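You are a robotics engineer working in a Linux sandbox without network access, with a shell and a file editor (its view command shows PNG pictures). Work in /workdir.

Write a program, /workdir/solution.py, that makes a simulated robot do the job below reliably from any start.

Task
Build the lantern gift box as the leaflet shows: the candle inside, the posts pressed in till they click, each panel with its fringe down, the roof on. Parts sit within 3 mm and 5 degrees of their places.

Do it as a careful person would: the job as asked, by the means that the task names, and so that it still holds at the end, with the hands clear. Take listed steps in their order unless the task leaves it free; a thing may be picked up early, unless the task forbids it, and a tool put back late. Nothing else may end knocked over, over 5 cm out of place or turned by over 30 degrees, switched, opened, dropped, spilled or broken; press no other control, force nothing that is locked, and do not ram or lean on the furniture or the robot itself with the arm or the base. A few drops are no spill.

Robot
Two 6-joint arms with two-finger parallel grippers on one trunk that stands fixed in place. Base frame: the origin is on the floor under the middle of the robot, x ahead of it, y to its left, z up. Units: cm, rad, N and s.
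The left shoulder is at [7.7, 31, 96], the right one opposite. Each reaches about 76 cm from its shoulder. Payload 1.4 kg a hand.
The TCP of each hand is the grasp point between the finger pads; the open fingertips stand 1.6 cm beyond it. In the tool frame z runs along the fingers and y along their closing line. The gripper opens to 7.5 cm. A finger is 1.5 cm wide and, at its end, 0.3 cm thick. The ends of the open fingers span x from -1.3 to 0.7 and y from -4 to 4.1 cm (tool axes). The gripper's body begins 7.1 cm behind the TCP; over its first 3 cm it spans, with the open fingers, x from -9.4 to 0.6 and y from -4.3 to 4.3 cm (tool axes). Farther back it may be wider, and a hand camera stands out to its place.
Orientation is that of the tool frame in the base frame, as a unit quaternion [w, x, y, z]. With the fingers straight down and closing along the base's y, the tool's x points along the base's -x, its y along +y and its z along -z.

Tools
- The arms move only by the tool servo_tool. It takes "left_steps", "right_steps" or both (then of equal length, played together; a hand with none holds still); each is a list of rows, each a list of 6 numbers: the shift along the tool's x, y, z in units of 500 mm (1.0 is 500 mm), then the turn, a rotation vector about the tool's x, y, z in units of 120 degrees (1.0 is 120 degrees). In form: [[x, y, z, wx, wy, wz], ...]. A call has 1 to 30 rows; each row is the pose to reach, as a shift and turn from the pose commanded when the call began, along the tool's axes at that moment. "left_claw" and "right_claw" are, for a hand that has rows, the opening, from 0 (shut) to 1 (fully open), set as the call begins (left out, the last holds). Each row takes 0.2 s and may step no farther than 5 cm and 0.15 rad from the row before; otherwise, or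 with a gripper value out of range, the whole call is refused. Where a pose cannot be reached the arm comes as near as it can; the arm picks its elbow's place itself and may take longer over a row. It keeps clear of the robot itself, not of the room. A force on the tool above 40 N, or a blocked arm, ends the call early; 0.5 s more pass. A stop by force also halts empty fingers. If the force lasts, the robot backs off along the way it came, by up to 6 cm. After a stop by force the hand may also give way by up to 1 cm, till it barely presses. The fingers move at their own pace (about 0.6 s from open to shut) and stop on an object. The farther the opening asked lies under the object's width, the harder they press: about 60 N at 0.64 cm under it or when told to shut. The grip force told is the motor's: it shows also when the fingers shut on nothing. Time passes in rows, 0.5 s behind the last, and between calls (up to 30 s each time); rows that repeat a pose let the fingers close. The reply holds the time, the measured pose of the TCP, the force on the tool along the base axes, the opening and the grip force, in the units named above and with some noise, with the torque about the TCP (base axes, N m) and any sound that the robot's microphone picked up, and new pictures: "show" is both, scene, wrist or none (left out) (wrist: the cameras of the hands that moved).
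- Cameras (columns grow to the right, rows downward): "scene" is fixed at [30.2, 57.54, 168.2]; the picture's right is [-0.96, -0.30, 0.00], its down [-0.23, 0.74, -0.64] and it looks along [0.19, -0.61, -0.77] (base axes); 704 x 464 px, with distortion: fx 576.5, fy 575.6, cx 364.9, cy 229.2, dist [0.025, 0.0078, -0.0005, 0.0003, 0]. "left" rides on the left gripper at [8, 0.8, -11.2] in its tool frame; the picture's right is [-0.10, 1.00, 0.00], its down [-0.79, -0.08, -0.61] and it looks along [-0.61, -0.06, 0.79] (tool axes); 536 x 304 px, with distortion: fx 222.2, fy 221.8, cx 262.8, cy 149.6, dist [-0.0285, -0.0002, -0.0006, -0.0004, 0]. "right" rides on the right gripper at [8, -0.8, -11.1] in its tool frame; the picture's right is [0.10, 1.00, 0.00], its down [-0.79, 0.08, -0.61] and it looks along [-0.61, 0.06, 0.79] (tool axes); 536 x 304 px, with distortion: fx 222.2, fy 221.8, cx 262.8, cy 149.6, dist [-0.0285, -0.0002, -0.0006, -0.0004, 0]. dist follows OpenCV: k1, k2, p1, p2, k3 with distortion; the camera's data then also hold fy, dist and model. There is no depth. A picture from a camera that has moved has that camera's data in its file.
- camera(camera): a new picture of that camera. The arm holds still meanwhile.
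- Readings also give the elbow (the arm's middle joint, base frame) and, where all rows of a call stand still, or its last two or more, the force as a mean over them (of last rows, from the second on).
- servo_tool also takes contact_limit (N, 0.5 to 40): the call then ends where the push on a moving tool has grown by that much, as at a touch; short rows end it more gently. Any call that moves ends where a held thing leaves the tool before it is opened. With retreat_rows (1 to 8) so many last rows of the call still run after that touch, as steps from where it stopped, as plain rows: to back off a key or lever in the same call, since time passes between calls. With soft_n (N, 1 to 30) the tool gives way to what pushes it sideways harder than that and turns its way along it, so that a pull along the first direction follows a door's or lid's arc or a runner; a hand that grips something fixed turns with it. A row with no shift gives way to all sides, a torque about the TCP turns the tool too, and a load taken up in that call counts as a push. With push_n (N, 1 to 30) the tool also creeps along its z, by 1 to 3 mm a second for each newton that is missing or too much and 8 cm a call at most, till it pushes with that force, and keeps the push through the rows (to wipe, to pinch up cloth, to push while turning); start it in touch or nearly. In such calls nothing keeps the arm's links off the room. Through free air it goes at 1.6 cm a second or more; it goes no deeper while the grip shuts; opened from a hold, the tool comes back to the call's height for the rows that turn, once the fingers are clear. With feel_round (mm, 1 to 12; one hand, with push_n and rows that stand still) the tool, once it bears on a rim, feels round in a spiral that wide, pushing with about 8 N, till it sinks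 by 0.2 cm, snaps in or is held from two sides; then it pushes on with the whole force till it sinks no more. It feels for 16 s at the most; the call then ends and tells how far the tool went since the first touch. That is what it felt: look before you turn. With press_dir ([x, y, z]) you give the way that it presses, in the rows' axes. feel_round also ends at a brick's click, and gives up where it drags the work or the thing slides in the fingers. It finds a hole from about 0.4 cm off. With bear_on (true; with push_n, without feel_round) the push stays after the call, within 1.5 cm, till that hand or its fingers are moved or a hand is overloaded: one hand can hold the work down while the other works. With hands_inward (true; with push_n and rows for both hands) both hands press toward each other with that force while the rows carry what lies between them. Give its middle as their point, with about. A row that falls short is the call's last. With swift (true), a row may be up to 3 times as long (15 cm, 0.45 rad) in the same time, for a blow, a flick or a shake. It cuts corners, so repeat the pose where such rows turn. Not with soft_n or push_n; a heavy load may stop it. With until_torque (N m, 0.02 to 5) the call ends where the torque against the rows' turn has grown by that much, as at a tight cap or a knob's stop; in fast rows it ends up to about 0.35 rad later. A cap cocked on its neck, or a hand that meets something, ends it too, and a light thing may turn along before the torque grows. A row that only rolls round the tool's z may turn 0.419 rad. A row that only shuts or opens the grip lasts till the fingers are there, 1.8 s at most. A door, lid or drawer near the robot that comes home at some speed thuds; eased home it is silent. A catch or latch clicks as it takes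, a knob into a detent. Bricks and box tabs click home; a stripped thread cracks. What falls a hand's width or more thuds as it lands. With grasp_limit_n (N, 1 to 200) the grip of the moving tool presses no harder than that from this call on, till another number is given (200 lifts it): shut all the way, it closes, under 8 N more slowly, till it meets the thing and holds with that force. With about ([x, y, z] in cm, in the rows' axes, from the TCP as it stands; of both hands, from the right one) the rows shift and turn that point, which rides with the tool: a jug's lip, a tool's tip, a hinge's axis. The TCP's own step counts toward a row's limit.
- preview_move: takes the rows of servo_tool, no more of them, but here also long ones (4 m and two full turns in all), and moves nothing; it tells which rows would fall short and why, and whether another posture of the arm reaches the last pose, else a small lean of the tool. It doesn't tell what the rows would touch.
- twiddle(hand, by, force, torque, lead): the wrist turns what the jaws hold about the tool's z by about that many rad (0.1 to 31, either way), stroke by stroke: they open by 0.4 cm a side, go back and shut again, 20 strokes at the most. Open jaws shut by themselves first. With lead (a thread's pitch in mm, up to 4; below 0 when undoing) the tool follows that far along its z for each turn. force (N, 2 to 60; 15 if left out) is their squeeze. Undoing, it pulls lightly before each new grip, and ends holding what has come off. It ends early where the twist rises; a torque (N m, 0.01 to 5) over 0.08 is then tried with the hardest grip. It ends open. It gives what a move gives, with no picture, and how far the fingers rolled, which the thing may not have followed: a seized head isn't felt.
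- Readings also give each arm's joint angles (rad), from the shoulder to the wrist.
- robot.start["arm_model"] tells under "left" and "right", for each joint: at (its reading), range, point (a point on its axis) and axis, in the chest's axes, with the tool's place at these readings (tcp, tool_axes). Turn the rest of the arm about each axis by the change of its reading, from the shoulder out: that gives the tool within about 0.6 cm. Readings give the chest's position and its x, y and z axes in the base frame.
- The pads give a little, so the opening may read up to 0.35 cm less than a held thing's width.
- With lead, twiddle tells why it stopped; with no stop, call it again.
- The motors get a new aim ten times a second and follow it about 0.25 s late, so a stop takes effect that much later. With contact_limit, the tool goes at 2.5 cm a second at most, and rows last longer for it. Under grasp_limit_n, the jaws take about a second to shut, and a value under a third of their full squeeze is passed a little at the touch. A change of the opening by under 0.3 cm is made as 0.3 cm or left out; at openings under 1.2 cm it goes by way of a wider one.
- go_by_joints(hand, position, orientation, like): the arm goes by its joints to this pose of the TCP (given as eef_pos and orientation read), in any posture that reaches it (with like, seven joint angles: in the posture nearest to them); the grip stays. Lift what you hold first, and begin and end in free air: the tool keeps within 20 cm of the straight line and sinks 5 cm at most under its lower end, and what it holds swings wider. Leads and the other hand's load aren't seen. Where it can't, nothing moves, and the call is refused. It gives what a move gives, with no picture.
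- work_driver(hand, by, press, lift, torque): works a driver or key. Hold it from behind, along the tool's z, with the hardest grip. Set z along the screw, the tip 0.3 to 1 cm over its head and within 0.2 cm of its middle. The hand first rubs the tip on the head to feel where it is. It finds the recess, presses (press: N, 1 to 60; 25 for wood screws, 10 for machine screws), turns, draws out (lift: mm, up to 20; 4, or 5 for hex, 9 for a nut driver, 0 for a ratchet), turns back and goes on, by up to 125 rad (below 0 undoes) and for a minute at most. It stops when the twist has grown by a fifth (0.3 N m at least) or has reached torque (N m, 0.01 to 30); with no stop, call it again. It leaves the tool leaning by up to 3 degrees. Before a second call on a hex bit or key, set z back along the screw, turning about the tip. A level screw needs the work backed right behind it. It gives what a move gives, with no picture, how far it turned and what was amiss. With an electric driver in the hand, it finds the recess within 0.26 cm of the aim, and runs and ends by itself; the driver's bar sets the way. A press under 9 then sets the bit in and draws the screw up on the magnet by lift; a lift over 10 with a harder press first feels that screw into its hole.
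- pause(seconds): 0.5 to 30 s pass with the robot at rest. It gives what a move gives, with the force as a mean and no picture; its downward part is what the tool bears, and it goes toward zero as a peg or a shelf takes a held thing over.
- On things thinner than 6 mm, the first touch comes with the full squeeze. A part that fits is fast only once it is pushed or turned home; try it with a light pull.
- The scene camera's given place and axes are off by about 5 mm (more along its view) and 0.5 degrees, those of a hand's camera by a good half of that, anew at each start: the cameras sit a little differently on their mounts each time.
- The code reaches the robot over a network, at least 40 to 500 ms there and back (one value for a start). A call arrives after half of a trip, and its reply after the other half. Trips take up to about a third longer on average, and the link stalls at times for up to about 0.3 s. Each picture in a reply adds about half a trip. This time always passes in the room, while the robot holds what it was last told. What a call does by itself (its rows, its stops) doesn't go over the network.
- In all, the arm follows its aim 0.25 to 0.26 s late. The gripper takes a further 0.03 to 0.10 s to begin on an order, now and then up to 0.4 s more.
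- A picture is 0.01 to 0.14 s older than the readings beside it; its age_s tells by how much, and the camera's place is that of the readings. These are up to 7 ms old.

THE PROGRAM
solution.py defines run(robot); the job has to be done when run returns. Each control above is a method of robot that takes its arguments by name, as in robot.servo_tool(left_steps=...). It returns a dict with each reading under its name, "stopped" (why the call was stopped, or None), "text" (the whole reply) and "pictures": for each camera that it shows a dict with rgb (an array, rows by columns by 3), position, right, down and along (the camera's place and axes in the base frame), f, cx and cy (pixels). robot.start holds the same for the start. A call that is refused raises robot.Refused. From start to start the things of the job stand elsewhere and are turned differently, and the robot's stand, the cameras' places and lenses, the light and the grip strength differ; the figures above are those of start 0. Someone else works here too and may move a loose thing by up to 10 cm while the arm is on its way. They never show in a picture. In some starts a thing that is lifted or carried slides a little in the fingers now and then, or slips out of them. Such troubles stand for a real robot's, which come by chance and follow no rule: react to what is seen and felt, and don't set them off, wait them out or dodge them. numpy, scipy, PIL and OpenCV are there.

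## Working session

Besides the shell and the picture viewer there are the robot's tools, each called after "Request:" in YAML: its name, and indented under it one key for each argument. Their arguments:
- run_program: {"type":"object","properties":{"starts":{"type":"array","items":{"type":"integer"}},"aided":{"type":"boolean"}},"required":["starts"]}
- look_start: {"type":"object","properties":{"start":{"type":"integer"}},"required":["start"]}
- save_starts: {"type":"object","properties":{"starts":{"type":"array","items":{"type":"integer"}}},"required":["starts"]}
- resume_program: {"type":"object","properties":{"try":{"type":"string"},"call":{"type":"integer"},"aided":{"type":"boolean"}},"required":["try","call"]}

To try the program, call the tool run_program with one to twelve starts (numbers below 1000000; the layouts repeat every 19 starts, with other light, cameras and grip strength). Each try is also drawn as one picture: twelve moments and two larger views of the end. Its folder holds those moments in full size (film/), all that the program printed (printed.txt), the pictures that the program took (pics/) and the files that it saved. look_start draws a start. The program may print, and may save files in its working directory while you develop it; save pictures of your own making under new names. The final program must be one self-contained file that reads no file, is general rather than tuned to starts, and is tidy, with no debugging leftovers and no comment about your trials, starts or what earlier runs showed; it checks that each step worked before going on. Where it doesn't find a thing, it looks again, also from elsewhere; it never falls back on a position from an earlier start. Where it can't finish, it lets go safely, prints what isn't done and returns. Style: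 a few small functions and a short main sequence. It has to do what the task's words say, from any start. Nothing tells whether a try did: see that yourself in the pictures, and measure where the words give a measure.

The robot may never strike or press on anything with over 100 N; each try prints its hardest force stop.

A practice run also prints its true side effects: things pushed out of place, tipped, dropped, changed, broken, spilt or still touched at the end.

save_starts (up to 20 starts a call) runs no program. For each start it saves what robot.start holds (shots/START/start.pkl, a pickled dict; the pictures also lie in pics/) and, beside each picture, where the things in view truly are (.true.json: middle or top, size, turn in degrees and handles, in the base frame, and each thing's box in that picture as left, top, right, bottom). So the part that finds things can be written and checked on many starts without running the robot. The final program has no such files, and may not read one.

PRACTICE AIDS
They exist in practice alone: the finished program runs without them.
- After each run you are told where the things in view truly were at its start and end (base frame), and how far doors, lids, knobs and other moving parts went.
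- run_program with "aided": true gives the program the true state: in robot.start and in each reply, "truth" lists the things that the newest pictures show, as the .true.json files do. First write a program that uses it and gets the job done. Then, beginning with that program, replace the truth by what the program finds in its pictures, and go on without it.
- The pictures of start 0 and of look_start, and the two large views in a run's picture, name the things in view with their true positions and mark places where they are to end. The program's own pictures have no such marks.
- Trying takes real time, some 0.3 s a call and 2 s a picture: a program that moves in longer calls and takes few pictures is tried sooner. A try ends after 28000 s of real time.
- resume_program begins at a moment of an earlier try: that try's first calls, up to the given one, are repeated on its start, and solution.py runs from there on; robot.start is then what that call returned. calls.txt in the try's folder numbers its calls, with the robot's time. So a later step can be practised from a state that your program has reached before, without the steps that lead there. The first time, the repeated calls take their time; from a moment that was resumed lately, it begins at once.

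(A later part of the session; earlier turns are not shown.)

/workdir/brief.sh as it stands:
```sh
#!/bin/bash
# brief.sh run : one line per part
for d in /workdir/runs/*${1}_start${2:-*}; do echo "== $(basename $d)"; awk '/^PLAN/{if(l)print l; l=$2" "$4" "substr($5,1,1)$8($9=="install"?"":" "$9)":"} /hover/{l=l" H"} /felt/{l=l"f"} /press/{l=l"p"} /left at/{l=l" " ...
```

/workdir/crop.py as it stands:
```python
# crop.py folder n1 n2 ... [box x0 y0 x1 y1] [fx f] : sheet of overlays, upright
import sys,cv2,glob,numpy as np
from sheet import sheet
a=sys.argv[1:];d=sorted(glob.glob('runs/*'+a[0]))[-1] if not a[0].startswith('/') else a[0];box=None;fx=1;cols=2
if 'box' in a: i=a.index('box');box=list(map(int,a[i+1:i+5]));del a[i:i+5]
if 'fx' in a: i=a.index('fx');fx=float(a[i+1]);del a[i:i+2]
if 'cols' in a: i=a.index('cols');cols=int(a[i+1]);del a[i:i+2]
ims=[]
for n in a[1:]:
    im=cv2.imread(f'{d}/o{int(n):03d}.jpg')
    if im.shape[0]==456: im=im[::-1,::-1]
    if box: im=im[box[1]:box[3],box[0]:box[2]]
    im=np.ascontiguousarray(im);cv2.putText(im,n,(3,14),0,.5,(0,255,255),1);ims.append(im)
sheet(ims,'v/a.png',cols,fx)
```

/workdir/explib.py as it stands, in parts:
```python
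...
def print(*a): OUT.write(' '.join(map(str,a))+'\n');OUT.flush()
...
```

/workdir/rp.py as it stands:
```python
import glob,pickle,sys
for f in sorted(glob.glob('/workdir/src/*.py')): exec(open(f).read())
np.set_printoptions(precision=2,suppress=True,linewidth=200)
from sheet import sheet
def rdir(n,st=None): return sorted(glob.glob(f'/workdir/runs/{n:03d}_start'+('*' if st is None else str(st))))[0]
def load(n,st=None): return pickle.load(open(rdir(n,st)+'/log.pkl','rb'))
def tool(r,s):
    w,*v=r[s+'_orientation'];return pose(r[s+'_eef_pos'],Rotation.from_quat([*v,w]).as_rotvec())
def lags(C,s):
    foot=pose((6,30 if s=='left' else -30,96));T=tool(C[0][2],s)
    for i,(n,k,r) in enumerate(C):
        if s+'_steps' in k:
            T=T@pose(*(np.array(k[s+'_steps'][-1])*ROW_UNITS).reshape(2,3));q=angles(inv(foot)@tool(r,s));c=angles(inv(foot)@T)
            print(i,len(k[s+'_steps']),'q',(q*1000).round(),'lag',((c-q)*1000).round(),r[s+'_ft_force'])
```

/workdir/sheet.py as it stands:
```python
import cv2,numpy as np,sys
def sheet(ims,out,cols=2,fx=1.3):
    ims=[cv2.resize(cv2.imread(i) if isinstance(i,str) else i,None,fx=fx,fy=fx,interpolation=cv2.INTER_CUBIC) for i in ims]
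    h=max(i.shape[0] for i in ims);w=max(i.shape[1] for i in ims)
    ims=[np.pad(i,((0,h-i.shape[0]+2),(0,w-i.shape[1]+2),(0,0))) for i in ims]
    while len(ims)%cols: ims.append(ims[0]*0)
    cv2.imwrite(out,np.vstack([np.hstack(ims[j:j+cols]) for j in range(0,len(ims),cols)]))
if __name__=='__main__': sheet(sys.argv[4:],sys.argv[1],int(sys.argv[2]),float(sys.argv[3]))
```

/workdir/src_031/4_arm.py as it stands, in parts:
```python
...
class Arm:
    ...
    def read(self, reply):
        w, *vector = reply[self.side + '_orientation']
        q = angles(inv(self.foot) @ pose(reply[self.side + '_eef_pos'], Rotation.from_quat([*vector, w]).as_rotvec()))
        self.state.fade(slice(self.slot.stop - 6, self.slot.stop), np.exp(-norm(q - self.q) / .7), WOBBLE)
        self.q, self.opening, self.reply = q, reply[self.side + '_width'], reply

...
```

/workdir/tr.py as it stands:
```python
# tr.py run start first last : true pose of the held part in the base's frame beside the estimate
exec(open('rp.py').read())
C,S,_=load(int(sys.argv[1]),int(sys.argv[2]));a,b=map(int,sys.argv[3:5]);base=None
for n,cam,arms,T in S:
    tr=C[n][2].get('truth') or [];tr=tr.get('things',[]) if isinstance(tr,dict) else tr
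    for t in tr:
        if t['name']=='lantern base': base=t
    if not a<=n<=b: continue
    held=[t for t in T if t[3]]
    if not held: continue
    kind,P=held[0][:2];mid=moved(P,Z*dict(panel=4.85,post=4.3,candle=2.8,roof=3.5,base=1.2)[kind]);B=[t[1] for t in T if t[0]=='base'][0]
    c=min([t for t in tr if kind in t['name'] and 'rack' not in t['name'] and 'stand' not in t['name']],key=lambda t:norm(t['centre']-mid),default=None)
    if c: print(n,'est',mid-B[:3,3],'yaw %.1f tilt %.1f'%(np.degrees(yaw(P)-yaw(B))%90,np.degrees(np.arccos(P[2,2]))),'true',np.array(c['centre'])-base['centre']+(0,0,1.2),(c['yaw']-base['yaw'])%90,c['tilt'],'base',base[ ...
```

View /workdir/runs/032_start216/film.png

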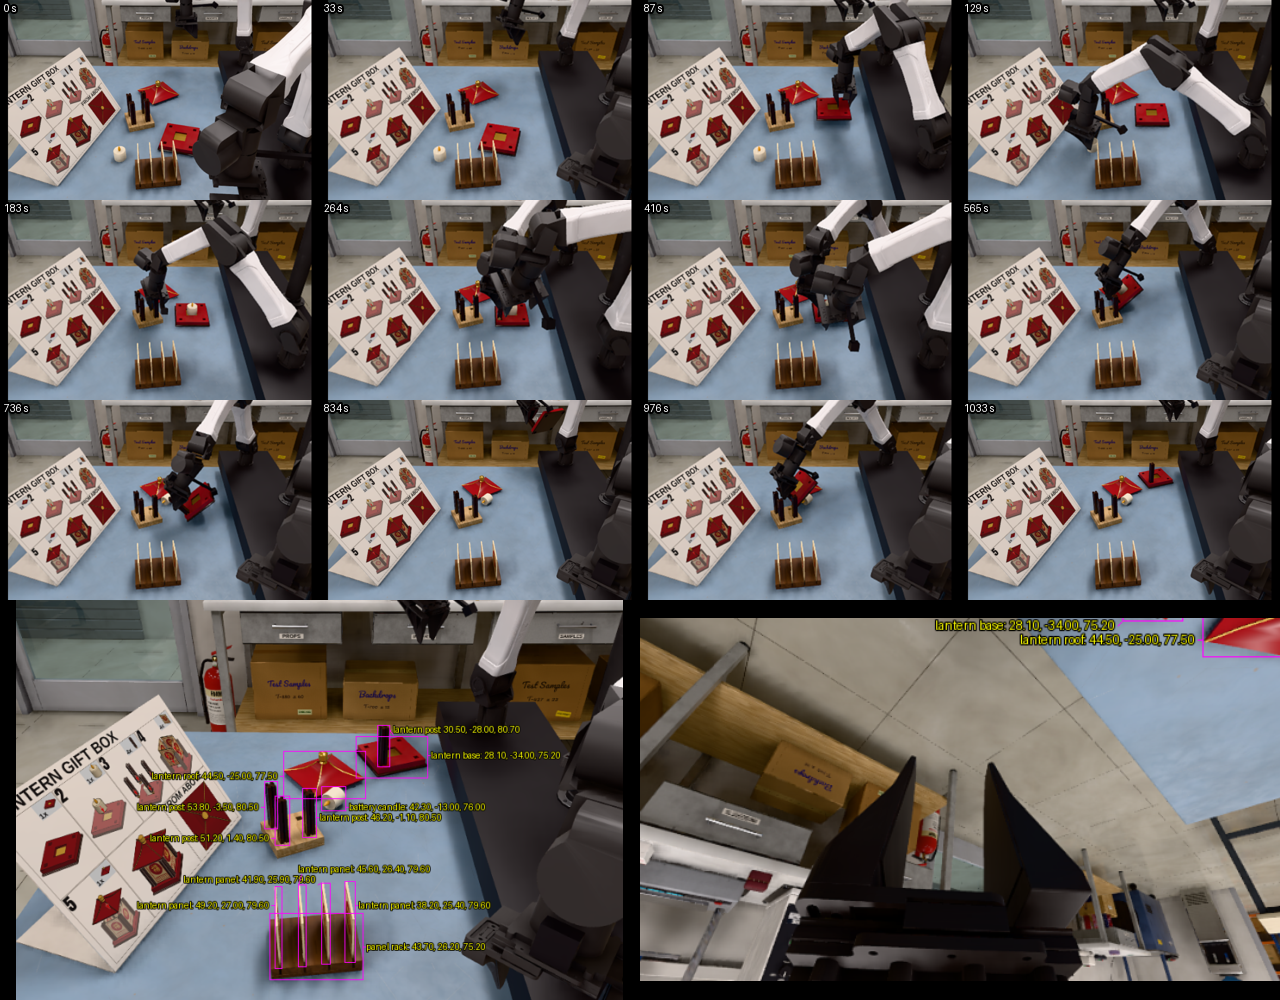

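```bash
cd /workdir && awk '/^PLAN/{n++} n==5' runs/032_start216/out.txt | grep "trials" | head -8 | tr '\n' ' '; echo; python3 tr.py 32 216 98 123 | cut -c1-100; python3 crop.py 032_start216 98 100 116 118 box 200 120 620 440 cols 4 fx 1; cat > t21.py <<'E'
exec(open('/workdir/rp.py').read())
F=[]
for d in sorted(glob.glob('runs/0[23]*_start*')):
    if d[5:8] not in sys.argv[1:]: continue
    C,S,N=pickle.load(open(d+'/log.pkl','rb'))
    ends=[int(l.split()[1]) for l in open(d+'/out.txt') if l.startswith('  settle')]
    f=[(C[i][2][('left' if 'left_steps' in C[i][1] else 'right')+'_ft_force'],i) for i in ends]
    F+=[a for a,i in f]
    big=[(i,a[2]) for a,i in f if a[2]>3.5]
    odd=[i for i,(n,k,r) in enumerate(C) if 'snap' in str(r.get('heard','')) and 'feel_round' not in k and i in range(1,len(C)) and any(i in range(e-2,e+1) for e in ends)]
    if big or odd: print(d[5:],big[:8],odd)
F=np.array(F);print(len(F),np.percentile(F[:,2],[.5,5,50,95,99,99.5]),np.percentile(norm(F,axis=1),[50,95,99,99.5]))
E
python3 t21.py 027 028 030 031 032
```

```text
    trials [0.81 1.  ]     trials [0.68 0.84]     trials [0.7  0.81]     trials [0.66 0.81]     trials [0.63 0.74]     trials [0.6  0.63]     trials [0.63 0.91]     trials [1.] 
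98 est [16.04 -2.57  8.31] yaw 20.7 tilt 0.6 true [16.  -2.3  7.1] 21.0 5 base [31.4, -4.1] 1.0 None
100 est [ 4.61  4.83 10.54] yaw 0.1 tilt 0.3 true [4.5 4.9 9.4] 0.0 6 base [31.4, -4.1] 1.0 None
104 est [4.62 4.66 9.19] yaw 0.6 tilt 0.2 true [4.5 4.7 8.1] 1.0 6 base [31.4, -4.1] 1.0 None
108 est [4.61 4.66 9.15] yaw 0.0 tilt 0.4 true [4.5 4.8 8.1] 0.0 6 base [31.4, -4.1] 1.0 None
112 est [4.63 4.71 9.13] yaw 0.1 tilt 0.3 true [4.5 4.8 8.1] 0.0 6 base [31.4, -4.1] 1.0 None
116 est [4.67 4.71 9.14] yaw 0.3 tilt 0.6 true [4.5 4.8 8.1] 1.0 6 base [31.4, -4.1] 1.0 None
118 est [4.78 4.7  8.36] yaw 0.8 tilt 2.4 true [4.7 4.8 8.1] 1.0 5 base [31.4, -4.1] 1.0 None
123 est [4.82 4.69 8.2 ] yaw 0.9 tilt 3.9 true [4.7 4.8 8.1] 1.0 4 base [31.4, -4.1] 1.0 None
032_start216 [(103, 7.3), (107, 9.9), (111, 13.3), (115, 16.9), (126, 5.0), (255, 8.1), (259, 15.1), (263, 11.7)] [126]
2112 [-3.1  -1.74  0.1   1.1   2.   11.18] [ 1.07  3.64  7.34 11.51]
```

View /workdir/v/a.png

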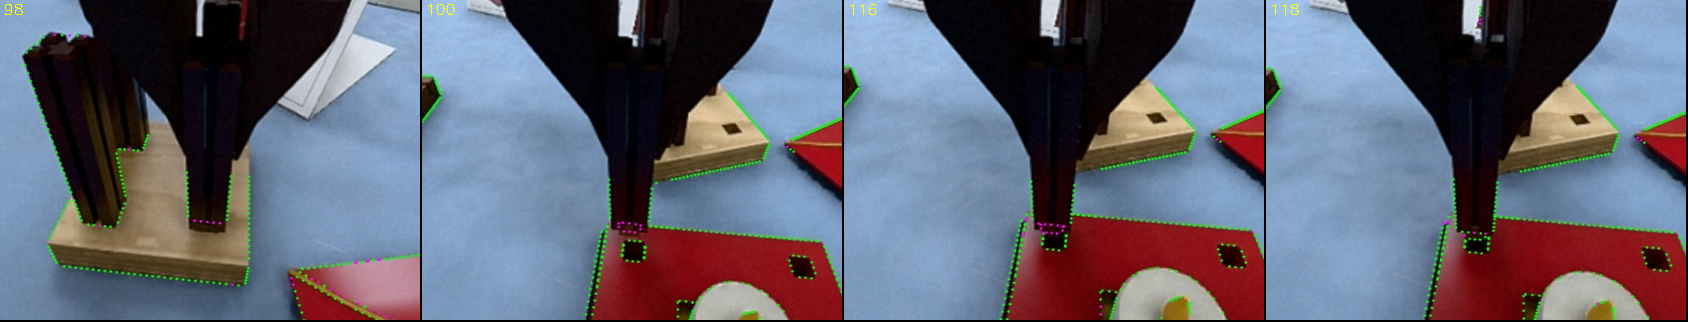

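```bash
cd /workdir && cat > t22.py <<'E'
import glob,re,sys,numpy as np,collections
A=collections.defaultdict(list)
for d in sorted(glob.glob('runs/0[23]*_start*')):
    if d[5:8] not in sys.argv[1:]: continue
    blocks=open(d+'/out.txt').read().split('PLAN ')[1:]
    for b in blocks:
        w=b.split();kind=w[2]
        if w[7]!='install' or '  hover' not in b or 'took' not in b: continue
        pre=b.split('  hover')[0].split('took')[1]
        looks=re.findall(r'(?:trials \[([^\]]*)\]\n)?  look (\d+) [lr] .*held',pre)
        sh=[[float(x) for x in t.replace('None','nan').split()] or [np.nan] for t,n in looks]
        if len(sh)>1: A[kind].append((d[5:],w[0],sh,b.count('  hover')))
for k,L in A.items():
    s=np.array([l[2][1][0] for l in L]); print(k,len(L),'nan',np.isnan(s).sum(),np.nanpercentile(s,[1,5,10,25,50]).round(2))
    for l in L:
        if l[2][1][0]<(.78 if k in('post','panel') else .7): print('   ',l[0],l[1],l[2][:3],'tries',l[3])
E
python3 t22.py 027 028 030 031 032 | cut -c1-140
```

```text
candle 58 nan 0 [0.14 0.33 0.65 0.76 0.82]
    027_start116 52 [[0.84, 0.93], [0.64, 0.67], [0.86, 0.86]] tries 1
    027_start126 64 [[0.9], [0.52, 0.9], [0.89]] tries 1
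    028_start170 47 [[0.74, 0.81], [0.18, 0.83], [0.9]] tries 1
    030_start172 36 [[0.94], [0.36, 0.9], [0.76, 0.78]] tries 1
    030_start180 52 [[0.93], [0.65, 0.78], [0.86, 0.84]] tries 1
    030_start185 73 [[0.96], [0.12, 0.94], [0.91]] tries 1
    032_start199 37 [[0.93], [0.69, 0.84], [0.84, 0.82]] tries 1
    032_start205 36 [[0.79, 0.88], [0.15, 0.88], [0.86, 0.89]] tries 1
post 228 nan 0 [0.63 0.7  0.74 0.81 0.91]
    027_start116 103 [[0.95], [0.67, 0.68], [0.71, 0.96]] tries 1
    027_start121 79 [[nan], [0.63, 0.65], [0.89]] tries 1
    027_start121 106 [[nan], [0.68, 0.53], [0.83, 0.82]] tries 1
    027_start133 126 [[nan], [0.77, 0.74], [0.79, 0.79]] tries 1
    027_start138 82 [[nan], [0.73, 0.69], [0.93]] tries 1
    027_start138 105 [[nan], [0.71, 0.77], [0.88, 0.88]] tries 1
    027_start138 151 [[0.81, 0.96], [0.71, 0.89], [0.68, 0.85]] tries 1
    027_start146 101 [[0.95], [0.72, 0.73], [0.75, 0.72]] tries 1
    028_start153 59 [[nan], [0.73, 0.74], [0.81, 0.82]] tries 1
    028_start153 87 [[nan], [0.75, 0.75], [0.83, 0.87]] tries 1
    028_start158 113 [[nan], [0.76, 0.77], [0.85, 0.84]] tries 1
    028_start163 109 [[nan], [0.75, 0.75], [0.85, 0.85]] tries 1
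    028_start167 115 [[0.93], [0.74, 0.78], [0.77, 0.82]] tries 1
    028_start167 138 [[0.93], [0.7, 0.8], [0.7, 0.75]] tries 1
    028_start169 109 [[nan], [0.67, 0.73], [0.83, 0.85]] tries 2
    030_start171 87 [[nan], [0.63, 0.63], [0.85, 0.84]] tries 1
    030_start172 58 [[nan], [0.68, 0.74], [0.81, 0.9]] tries 1
    030_start172 95 [[nan], [0.77, 0.78], [0.88]] tries 1
    030_start173 90 [[nan], [0.76, 0.73], [0.88]] tries 1
    030_start174 105 [[0.95], [0.74, 0.68], [0.92]] tries 1
    030_start176 133 [[nan], [0.76, 0.75], [0.88]] tries 1
    030_start184 110 [[0.95], [0.7, 0.66], [0.79, 0.81]] tries 1
    031_start117 99 [[nan], [0.77, 0.92], [0.9]] tries 4
    031_start117 155 [[0.95], [0.73, 0.7], [0.88]] tries 1
    031_start180 67 [[nan], [0.71, 0.7], [0.85, 0.88]] tries 1
    031_start190 117 [[nan], [0.71, 0.66], [0.9]] tries 1
    031_start191 110 [[nan], [0.76, 0.76], [0.86, 0.86]] tries 2
    031_start192 88 [[nan], [0.76, 0.75], [0.88]] tries 1
    031_start193 120 [[0.95], [0.61, 0.75], [0.91]] tries 1
    031_start196 125 [[nan], [0.69, 0.72], [0.9]] tries 1
    031_start198 123 [[0.95], [0.72, 0.66], [0.88]] tries 1
    032_start199 64 [[nan], [0.75, 0.66], [0.9]] tries 1
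    032_start201 109 [[0.95], [0.76, 0.76], [0.88]] tries 1
    032_start202 105 [[0.95], [0.77, 0.76], [0.81, 0.81]] tries 1
    032_start203 175 [[0.96], [0.73, 0.97], [0.96]] tries 1
    032_start205 108 [[0.8, 0.93], [0.61, 0.84], [0.79, 0.75]] tries 3
    032_start207 86 [[nan], [0.71, 0.63], [0.85, 0.85]] tries 1
    032_start208 115 [[nan], [0.77, 0.74], [0.88]] tries 1
    032_start216 85 [[0.81, 1.0], [0.68, 0.84], [0.7, 0.81]] tries 16
panel 223 nan 0 [0.51 0.69 0.73 0.79 0.87]
    027_start114 218 [[0.98], [0.76, 0.77], [0.76, 0.8]] tries 1
    027_start117 231 [[0.96], [0.69, 0.64], [0.72, 0.78]] tries 1
    027_start117 261 [[0.94], [0.71, 0.91], [0.94]] tries 2
    027_start119 194 [[1.0], [0.47, 0.47], [0.6, 0.64]] tries 1
    027_start127 270 [[1.0], [0.69, 0.76], [0.72, 0.83]] tries 3
    027_start127 354 [[1.0], [0.76, 0.87], [0.82, 0.87]] tries 2
    027_start128 179 [[1.0], [0.55, 0.56], [0.62, 0.62]] tries 2
    027_start128 233 [[1.0], [0.73, 0.73], [0.77, 0.77]] tries 11
    027_start133 239 [[0.98], [0.74, 0.67], [0.77, 0.76]] tries 1
    027_start138 238 [[1.0], [0.76, 0.77], [0.8, 0.83]] tries 1
    027_start146 258 [[0.98], [0.47, 0.54], [0.69, 0.74]] tries 5
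    028_start153 195 [[0.94], [0.77, 0.81], [0.81, 0.86]] tries 1
    028_start160 152 [[0.97], [0.75, 0.73], [0.79, 0.84]] tries 1
    028_start160 200 [[0.91], [0.72, 0.85], [0.7, 0.82]] tries 2
    028_start160 233 [[0.97], [0.72, 0.98], [1.0]] tries 1
    028_start162 175 [[0.97], [0.69, 0.63], [0.79, 0.86]] tries 1
    028_start163 235 [[0.91], [0.7, 0.89], [0.94]] tries 1
    028_start163 258 [[0.86, 0.88], [0.77, 0.78], [0.81, 0.82]] tries 2
    028_start165 216 [[0.96], [0.74, 0.98], [0.98]] tries 1
    028_start165 240 [[0.96], [0.77, 0.76], [0.81, 0.75]] tries 1
    028_start167 184 [[0.98], [0.75, 0.79], [0.75, 0.74]] tries 1
    028_start169 239 [[0.98], [0.52, 0.5], [0.71, 0.76]] tries 4
    028_start170 166 [[0.93], [0.71, 0.66], [0.8, 0.8]] tries 1
    030_start173 214 [[0.9], [0.75, 1.0], [0.98]] tries 1
    030_start173 242 [[0.89], [0.75, 0.89], [0.91]] tries 2
    030_start174 170 [[0.9], [0.66, 0.57], [0.7, 0.81]] tries 2
    030_start184 241 [[1.0], [0.76, 0.75], [0.84, 0.8]] tries 1
    030_start187 171 [[0.88], [0.77, 0.81], [0.87, 0.88]] tries 1
    030_start187 215 [[0.86, 0.85], [0.76, 0.8], [0.83, 0.82]] tries 1
    030_start189 174 [[0.9], [0.74, 1.0], [1.0]] tries 1
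    031_start117 247 [[0.99], [0.76, 0.76], [0.78, 0.79]] tries 1
    031_start117 316 [[0.93], [0.72, 0.77], [0.79, 0.83]] tries 1
    031_start178 210 [[0.92], [0.77, 0.78], [0.84, 0.79]] tries 1
    031_start180 197 [[0.9], [0.77, 0.78], [0.78, 0.82]] tries 1
    031_start190 243 [[0.99], [0.73, 0.99], [0.96]] tries 1
    031_start193 212 [[0.96], [0.76, 0.69], [0.78, 0.81]] tries 2
    031_start194 181 [[0.95], [0.76, 0.76], [0.93]] tries 1
    031_start195 215 [[0.95], [0.58, 0.65], [0.6, 0.67]] tries 4
    031_start196 230 [[0.93], [0.77, 0.76], [0.79, 0.83]] tries 1
    031_start197 260 [[0.93], [0.73, 0.71], [0.65, 0.67]] tries 1
    032_start199 235 [[0.82, 0.86], [0.72, 0.92], [0.96]] tries 1
    032_start201 179 [[0.9], [0.68, 0.78], [0.75, 0.85]] tries 1
    032_start202 270 [[0.91], [0.65, 0.66], [0.7, 0.77]] tries 1
    032_start203 221 [[0.97], [0.61, 0.63], [0.64, 0.54]] tries 1
    032_start205 242 [[0.91], [0.51, 0.59], [0.51, 0.83]] tries 5
    032_start205 316 [[0.91], [0.77, 0.83], [0.86, 0.89]] tries 1
    032_start206 198 [[0.87, 0.91], [0.76, 0.71], [0.83, 0.89]] tries 1
    032_start208 164 [[1.0], [0.74, 0.76], [0.85, 0.9]] tries 1
roof 55 nan 0 [0.14 0.24 0.42 0.82 0.88]
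    027_start117 374 [[0.63, 0.84], [0.36, 0.93], [0.92]] tries 1
    027_start126 296 [[0.85, 0.84], [0.5, 0.85], [0.86, 0.86]] tries 1
    028_start163 290 [[0.75, 0.86], [0.25, 0.86], [0.87, 0.87]] tries 1
    028_start170 251 [[0.9], [0.15, 0.83], [0.82, 0.83]] tries 1
    031_start195 289 [[0.94], [0.13, 0.88], [0.87, 0.9]] tries 1
    032_start205 366 [[0.84, 0.84], [0.23, 0.84], [0.86, 0.86]] tries 1
    032_start208 276 [[0.85, 0.92], [0.34, 0.82], [0.81, 0.81]] tries 1
```

```bash
cd /workdir && ./brief.sh 032 '20[256]' | cut -c1-420; f() { awk -v a=$2 -v b=$3 '/^PLAN/{p=($2>=a && $2<b)} p' runs/032_start$1/out.txt | grep "hover\|down\|felt\|TROU\|PLAN\|!" | cut -c1-100; }; f 205 242 243; python3 tr.py 32 205 255 310 | cut -c1-90
```

```text
== 032_start202
16 base r10 carry:|34 candle l30: H H 0.83|67 post r15: Hf Hf 0.96|105 post r20: Hp 0.99|130 post r20: Hp 0.97|155 post r30: Hf Hf Hf Hfpppp Hf Hp 1.00|245 panel l10: H 0.94|270 panel l10: H 1.00|292 panel l20: H 0.97|317 panel l20: H 0.82|342 roof r50 carry:|363 roof r10:|TROUBLE the fingers missed the roof|375 roof r10: H 0.92|calls 402 clock None cpu 69.98|
== 032_start205
16 base l10 carry:|36 candle l10: H 0.97|59 post r20: Hpp 0.98|86 post r20: Hf 0.97|108 post r30: Hf H H 1.00|TROUBLE the post does not go in|165 post r30: Hf 1.00|187 post r35: Hf 1.00|215 panel l10: H 1.00|242 panel l10: H H H H H 1.00|316 panel l15: H 0.88|342 panel l15: H 1.00|366 roof r10: H 0.88|calls 395 clock None cpu 67.11|
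== 032_start206
16 base r10 carry:|34 candle l10: H 0.86|68 post r15: Hf 0.97|93 post r15: Hf 0.97|116 post r20: Hf 0.96|138 post r15: Hpp 1.00|161 panel l10 drag:|177 panel l10: H 0.97|198 panel l10: H 0.97|223 panel l15: H 1.00|243 panel l10 drag:|258 panel l15: H H H H H 0.90|332 roof r10: H 0.87|calls 365 clock None cpu 73.88|
PLAN 242 t509 panel left 0.15 lean 10 install [43.87 26.  ] [-4.6  0. ]
  hover [-0.02  0.08 10.56  0.01  0.11 -0.15] aim [0. 0.] drift [0. 0.]
  down [ 0.04  0.1   9.77  0.79 -0.86 -0.03]
  hover [-0.07 -0.13 10.51  0.23 -0.26 -0.2 ] aim [0. 0.] drift [0.03 0.06]
  down [-0.22  0.06  8.45  0.05  0.22  0.04]
   ! 279 stopped in row 5 (left hand): the force on the tool changed by as much as was asked; the co
  hover [ 0.03 -0.14 10.46 -0.26 -0.09  0.01] aim [-0.15  0.  ] drift [-0.11  0.09]
  down [ 0.21 -0.1   9.56  0.56 -0.9  -0.11]
  hover [ 0.11 -0.06 10.67 -0.16 -0.28 -0.17] aim [ 0.15 -0.  ] drift [0.04 0.04]
  down [ 0.19 -0.03  9.52  0.38 -0.52  0.26]
  hover [-0.11 -0.07 10.6   0.29  0.38 -0.06] aim [-0.   -0.12] drift [0.07 0.02]
  down [-0.14  0.01  8.34  0.35  0.3   0.11]
255 est [-4.97 -0.55 19.26] yaw 90.0 tilt 0.3 true [-4.9 -0.4 18.8] 0.0 1 base [35.3, -0.6
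259 est [-4.53  0.06 17.59] yaw 89.9 tilt 1.2 true [-4.5  0.1 17.4] 0.0 1 base [35.3, -0.6
261 est [-4.52 -0.01 17.81] yaw 89.9 tilt 0.1 true [-4.4  0.  17.6] 0.0 2 base [35.3, -0.6
263 est [-4.66 -0.05 17.14] yaw 89.5 tilt 0.9 true [-4.6 -0.1 16.8] 0.0 3 base [35.3, -0.6
268 est [-4.85 -0.06 17.45] yaw 89.9 tilt 0.7 true [-4.7  0.1 17.5] 0.0 3 base [35.3, -0.6
272 est [-4.56  0.02 17.89] yaw 0.3 tilt 0.1 true [-4.5  0.1 17.9] 1.0 2 base [35.3, -0.6]
274 est [-4.69  0.16 17.77] yaw 0.3 tilt 0.1 true [-4.6  0.2 17.9] 1.0 2 base [35.3, -0.6]
277 est [-4.75  0.07 17.76] yaw 89.8 tilt 0.4 true [-4.7  0.1 17.9] 0.0 2 base [35.3, -0.6
280 est [-4.61  0.16 12.69] yaw 0.4 tilt 0.2 true [-4.6  0.1 12.5] 0.0 2 base [35.3, -0.5]
284 est [-4.66  0.14 17.85] yaw 0.6 tilt 0.5 true [-4.6  0.1 17.8] 1.0 1 base [35.2, -0.5]
288 est [-4.61  0.21 17.84] yaw 0.2 tilt 0.7 true [-4.5  0.2 17.9] 0.0 2 base [35.2, -0.5]
290 est [-4.72 -0.01 17.71] yaw 0.0 tilt 0.3 true [-4.7 -0.1 17.7] 0.0 2 base [35.2, -0.5]
292 est [-4.72 -0.1  16.83] yaw 90.0 tilt 1.3 true [-4.7 -0.2 16.9] 0.0 3 base [35.2, -0.5
296 est [-4.78 -0.2  18.31] yaw 0.1 tilt 1.2 true [-4.7 -0.2 18.4] 0.0 2 base [35.2, -0.5]
298 est [-4.64 -0.07 17.92] yaw 89.8 tilt 0.3 true [-4.6 -0.1 18. ] 0.0 2 base [35.2, -0.5
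300 est [-4.68 -0.19 16.81] yaw 0.2 tilt 0.9 true [-4.6 -0.2 16.9] 0.0 2 base [35.2, -0.5]
304 est [-4.74 -0.11 18.09] yaw 0.3 tilt 0.7 true [-4.7 -0.1 18.2] 0.0 2 base [35.2, -0.5]
308 est [-4.69  0.   17.9 ] yaw 89.8 tilt 0.5 true [-4.6  0.  18. ] 0.0 1 base [35.2, -0.5
310 est [-4.69  0.1  17.85] yaw 89.9 tilt 0.5 true [-4.6  0.  18. ] 0.0 1 base [35.2, -0.5
```

```bash
cd /workdir && ls && wc -l src/* && cat mk.sh && cat src/4_arm.py
```

```text
a.py
ba.py
bias.py
bias2.py
bias3.py
brief.sh
crop.py
dbg.py
dev.py
dry.py
e.py
e_full.py
ed.py
ev.py
explib.py
fr.py
ka.py
kin.py
lg.py
mk.sh
mock.py
ok.py
p1.py
pics
raw.py
reach.py
replay.py
rp.py
runs
sheet.py
shots
show.sh
solution.py
src
src_015
src_018
src_019
src_020
src_027
src_029
src_030
src_031
src_old
start0
t1.py
t10.py
t11.py
t12.py
t13.py
t14.py
t15.py
t16.py
t17.py
t18.py
t19.py
t19b.py
t2.py
t20.py
t21.py
t22.py
t3.py
t4.py
t5.py
t6.py
t7.py
t8.py
t9.py
tab.py
tk.py
tr.py
tx.py
v
vis0.py
  150 src/1_geometry.py
   71 src/2_filter.py
  224 src/3_vision.py
  207 src/4_arm.py
  206 src/5_bench.py
  168 src/6_plan.py
  256 src/7_job.py
 1282 total
#!/bin/bash
# mk.sh [experiment.py] : builds solution.py with the debug wrapper; mk.sh final : without
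cd /workdir
if [ "$1" = final ]; then cat src/*.py | grep -v '#D$' > solution.py; else cat src/*.py $1 dbg.py > solution.py; fi


# ---------------------------------------------------------------- arms

LINKS = [(0, 0, 0), (2, 0, 0), (0, 0, 26.4), (-6, 0, 24.5), (0, 0, 7.4), (0, 0, 0)]
AXES = np.array([Z, Y, Y, Y, -X, Z])
TCP, HAND_MIDDLE, HAND_EYE = pose((4.4, 0, 16.63)), (-4.4, 0, -12), (8, 0, -11.2)
LOWEST, HIGHEST = np.array([-2.4, -1.4, .4, -1.53, -1.53, -2.05]), np.array([2.4, 2.05, 3.05, 1.53, 1.53, 2.05])
STIFFNESS, PLAY, FRICTION = np.repeat([8000, 1000], 3), np.repeat([1 / 7000, 1 / 1800], 3), .032
WOBBLE = free(.1, .003)
RUN_UP = np.array([.02, -.02, -.02, .04, -.03, .03])
ROW_UNITS = np.repeat([50, 2 * np.pi / 3], 3)


def frames(q):
    """The frames of the six joints and of the tool, from the arm's foot."""
    chain = [np.eye(4)]
    for link, axis, angle in zip(LINKS, AXES, q):
        chain.append(chain[-1] @ pose(link, axis * angle))
    return np.array(chain[1:] + [chain[-1] @ TCP])


def angles(T):
    """The joint angles that put the tool at T, from the arm's foot."""
    wrist = (T @ inv(TCP))[:3, 3]
    swing = np.arctan2(wrist[1], wrist[0])
    R = pose(turn=-swing * Z)[:3, :3] @ T[:3, :3]
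    side, pitch = np.arcsin(R[1, 2].clip(-1, 1)), np.arctan2(R[0, 2], -R[2, 2])
    out = norm(wrist[:2]) - LINKS[1][0] - LINKS[4][2] * np.sin(pitch)
    up = wrist[2] + LINKS[4][2] * np.cos(pitch)
    upper, fore = norm(LINKS[2]), norm(LINKS[3])
    bend = np.arccos(np.clip((out ** 2 + up ** 2 - upper ** 2 - fore ** 2) / (2 * upper * fore), -1, 1))
    shoulder = np.arctan2(out, up) - np.arctan2(fore * np.sin(bend), upper + fore * np.cos(bend))
    elbow = bend + np.arctan2(-LINKS[3][0], LINKS[3][2])
    return np.array([swing, shoulder, elbow, np.pi - pitch - shoulder - elbow, side, np.arctan2(R[1, 0], R[1, 1])])


def levers(q, point):
    """How a point of the tool frame shifts and turns with each joint."""
    chain = frames(q)
    axes = np.einsum('nij,nj->ni', chain[:6, :3, :3], AXES)
    return np.c_[np.cross(axes, moved(chain[6], np.array(point)) - chain[:6, :3, 3]), axes]


def leeway(q):
    """How far the joints are from their ends, or the hand's camera from the trunk."""
    ahead, _, up = moved(frames(q)[6], np.array(HAND_EYE))
    return min((q - LOWEST).min(), (HIGHEST - q).min(), max(ahead - 13.5, up + 9) / 25)


def pressing(q, point, force):
    """The aim at which the springy joints press a point of the tool frame down with this force."""
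    return q - force * levers(q, point)[:, 2] / STIFFNESS


def between(a, b, step):
    """Motor angles from a to b, so close that the tool goes at most a step from one to the next."""
    change = twist(inv(frames(a)[6]) @ frames(b)[6])
    if norm(change[:3]) < step and norm(change[3:]) < .035 * step + .01 and abs(b - a).max() < .2:
        return [b]
    return between(a, (a + b) / 2, step) + between((a + b) / 2, b, step)


def pointing(heading, lean):
    """The tool with its fingers down, leaning so that they point toward the heading."""
    return pose(turn=heading * Z) @ pose(turn=(np.pi - lean) * Y)


def camera_pose(picture):
    T = pose(picture['position'])
    T[:3, :3] = Rotation.from_matrix(np.c_[picture['right'], picture['down'], picture['along']]).as_matrix()
    return T


@lru_cache
def hand_solids(opening, margin):
    """Fingers, knuckles, wrist and body in the tool frame."""
    def finger(side, z, far, thick):
        middle = ((.7 + far) / 2, side * (opening + thick) / 2)
        return ring(.7 - far + 2 * margin, thick + 2 * margin, z, middle)

    fingers = [Solid(finger(side, -7.1, -7, 2.2), finger(side, 1.6 + margin, -.75, .3), HAND) for side in (1, -1)]
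    return fingers + [box(5.4, opening + 4.4, -7.1, -4.5, HAND, at=(-6.7, 0)), box(8, 8, -26, -10, HAND, at=(-4.4, 0)),
                      box(10 + 2 * margin, max(10, opening + 5), -10, margin - 7.1, HAND, at=(-4.4, 0))]


class Arm:
    """An arm whose true pose follows from its motor angles and the errors in the filter."""

    def __init__(self, robot, state, side):
        self.robot, self.state, self.side = robot, state, side
        self.foot = pose(np.add(robot.start['chest position'], (6, 30 if side == 'left' else -30, 0)))
        self.slot = state.add((.03,) * 3 + (.06,) * 3 + (3e-4,) * 6 + free(1, .01) + WOBBLE)
        self.q = np.zeros(6)
        self.read(robot.start)
        self.command, self.lag, self.load, self.move, self.snapped = self.q, np.zeros(6), None, None, False
        mount = inv(self.foot @ frames(self.q)[6]) @ camera_pose(robot.start['pictures'][side])
        self.camera = Thing(state, 'camera', self, mount, free(.25, .005))

    def read(self, reply):
        w, *vector = reply[self.side + '_orientation']
        q = angles(inv(self.foot) @ pose(reply[self.side + '_eef_pos'], Rotation.from_quat([*vector, w]).as_rotvec()))
        self.state.fade(slice(self.slot.stop - 6, self.slot.stop), np.exp(-norm(q - self.q) / .7), WOBBLE)
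        self.q, self.opening, self.reply = q, reply[self.side + '_width'], reply

    def errors(self, q):
        """What the joints, the foot and the tool are off by near these motor angles."""
        offset, flex, foot, tool = self.state.x[self.slot].reshape(4, 6)
        return offset + flex * levers(q, HAND_MIDDLE)[:, 2], self.foot @ pose(foot[:3], foot[3:]), pose(tool[:3], tool[3:])

    def pose(self, q=None):
        q = self.q if q is None else q
        joints, foot, tool = self.errors(q)
        return foot @ frames(q + joints)[6] @ tool

    def plumb(self):
        """The tool's frame, turned about the fingers' closing line till it stands upright."""
        T = self.pose()
        return T @ pose(turn=np.arctan(T[2, 0] / T[2, 2]) * Y)

    def solve(self, T):
        joints, foot, tool = self.errors(angles(inv(self.foot) @ T))
        return angles(inv(foot) @ T @ inv(tool)) - joints

    def jacobian(self):
        offset, flex, foot, tool = np.arange(self.slot.start, self.slot.stop).reshape(4, 6)
        joints, base, _ = self.errors(self.q)
        J = np.zeros((6, len(self.state.x)))
        J[:, offset] = np.transpose([adjoint(T)[:, 3:] @ axis for T, axis in zip(base @ frames(self.q + joints), AXES)])
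        J[:, flex] = J[:, offset] * levers(self.q, HAND_MIDDLE)[:, 2]
        J[:, foot], J[:, tool] = adjoint(base), adjoint(self.pose())
        return J

    def call(self, rows, **options):
        """Sends rows to the robot. Returns why it stopped early, if it did."""
        reply = self.robot.servo_tool(**{self.side + '_steps': rows}, **options)
        self.read(reply)
        self.snapped |= 'snap' in reply.get('heard', '')
        stopped = reply['stopped'] or ('out of reach' if 'reach' in reply['text'] else None)
        if stopped:
            self.command = self.q if 'measured' in stopped else self.q + self.lag
        if self.load and self.opening < .4 * WAYS[self.load.kind].width and not options.get(self.side + '_claw'):
            raise Trouble(f'the {self.load.kind} slipped out')
        return stopped

    def follow(self, path, step=3.5, **options):
        """Moves through these motor angles. Returns why it stopped early, if it did."""
        commands = [self.command]
        for q in path:
            commands += between(commands[-1], np.clip(q + self.lag, LOWEST, HIGHEST), step)
        for first in range(1, len(commands), 30):
            part, back = commands[first:first + 30], inv(frames(self.command)[6])
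            self.command = part[-1]
            stopped = self.call([(twist(back @ frames(q)[6]) / ROW_UNITS).tolist() for q in part], **options)
            if stopped:
                return stopped
        return None

    def aim(self):
        return self.pose(self.command - self.lag)

    def line(self, T, step=1.5, **options):
        """Moves the tool straight to T."""
        start = self.aim()
        change = twist(inv(start) @ T)
        count = int(norm(change[:3]) / 1.2) + 1
        path = [self.solve(start @ pose(*(change * (i + 1) / count).reshape(2, 3))) for i in range(count)]
        return self.follow(path, step, **options)

    def held(self):
        """The load's pose in the tool frame."""
        return inv(self.pose()) @ self.load.pose() if self.load else np.eye(4)

    def miss(self, T):
        """How far the foot of the load, or the empty grip, is from where it would be with the tool at T."""
        points = moved(self.held(), self.load.foot) if self.load else np.array([4 * Y, -4 * Y])
        return norm((moved(T, points) - moved(self.pose(), points)) * (1, 1, .4), axis=1).max()

    def arrive(self, q):
        """Comes to rest with every joint arriving from the same side, so that friction always acts alike."""
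        stopped = 'out of reach' if leeway(q) < 0 else self.follow([q + RUN_UP * share for share in (1, 1, .6, .3, .1, 0, 0)])
        if stopped:
            raise Trouble(stopped)

    def settle(self, T, within):
        """Comes to rest at T, learning how far the motors trail. More than friction explains is an error of the command."""
        q = self.solve(T)
        for gain in (1, .7, .5):
            self.arrive(q)
            self.lag = self.lag + gain * np.clip(q - self.q, -.02, .02)
            if abs(self.lag).max() > FRICTION:
                self.command, self.lag = self.command - self.lag, np.zeros(6)
            if self.miss(T) < within:
                break

    def grip(self, opening, force=200):
        self.call([[0] * 6], **{self.side + '_claw': opening / 7.5}, grasp_limit_n=force)

    def press(self, force):
        self.follow([pressing(self.q, self.held()[:3, 3], share * force) for share in (.5, 1, 1, 1, .5, 0)])

    def feel(self):
        """Feels round for the hole under the load. If that ends with the push still on, the push is taken off."""
        if not self.call([[0] * 6] * 3, push_n=10, feel_round=12, press_dir=(-self.pose()[2, :3]).tolist()):
            push = np.r_[self.reply[self.side + '_ft_force'], 100 * np.array(self.reply[self.side + '_wrist_torque'])]
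            self.command = self.q - PLAY * (levers(self.q, 0 * Z) @ push)
            self.follow([self.q] * 2)
```

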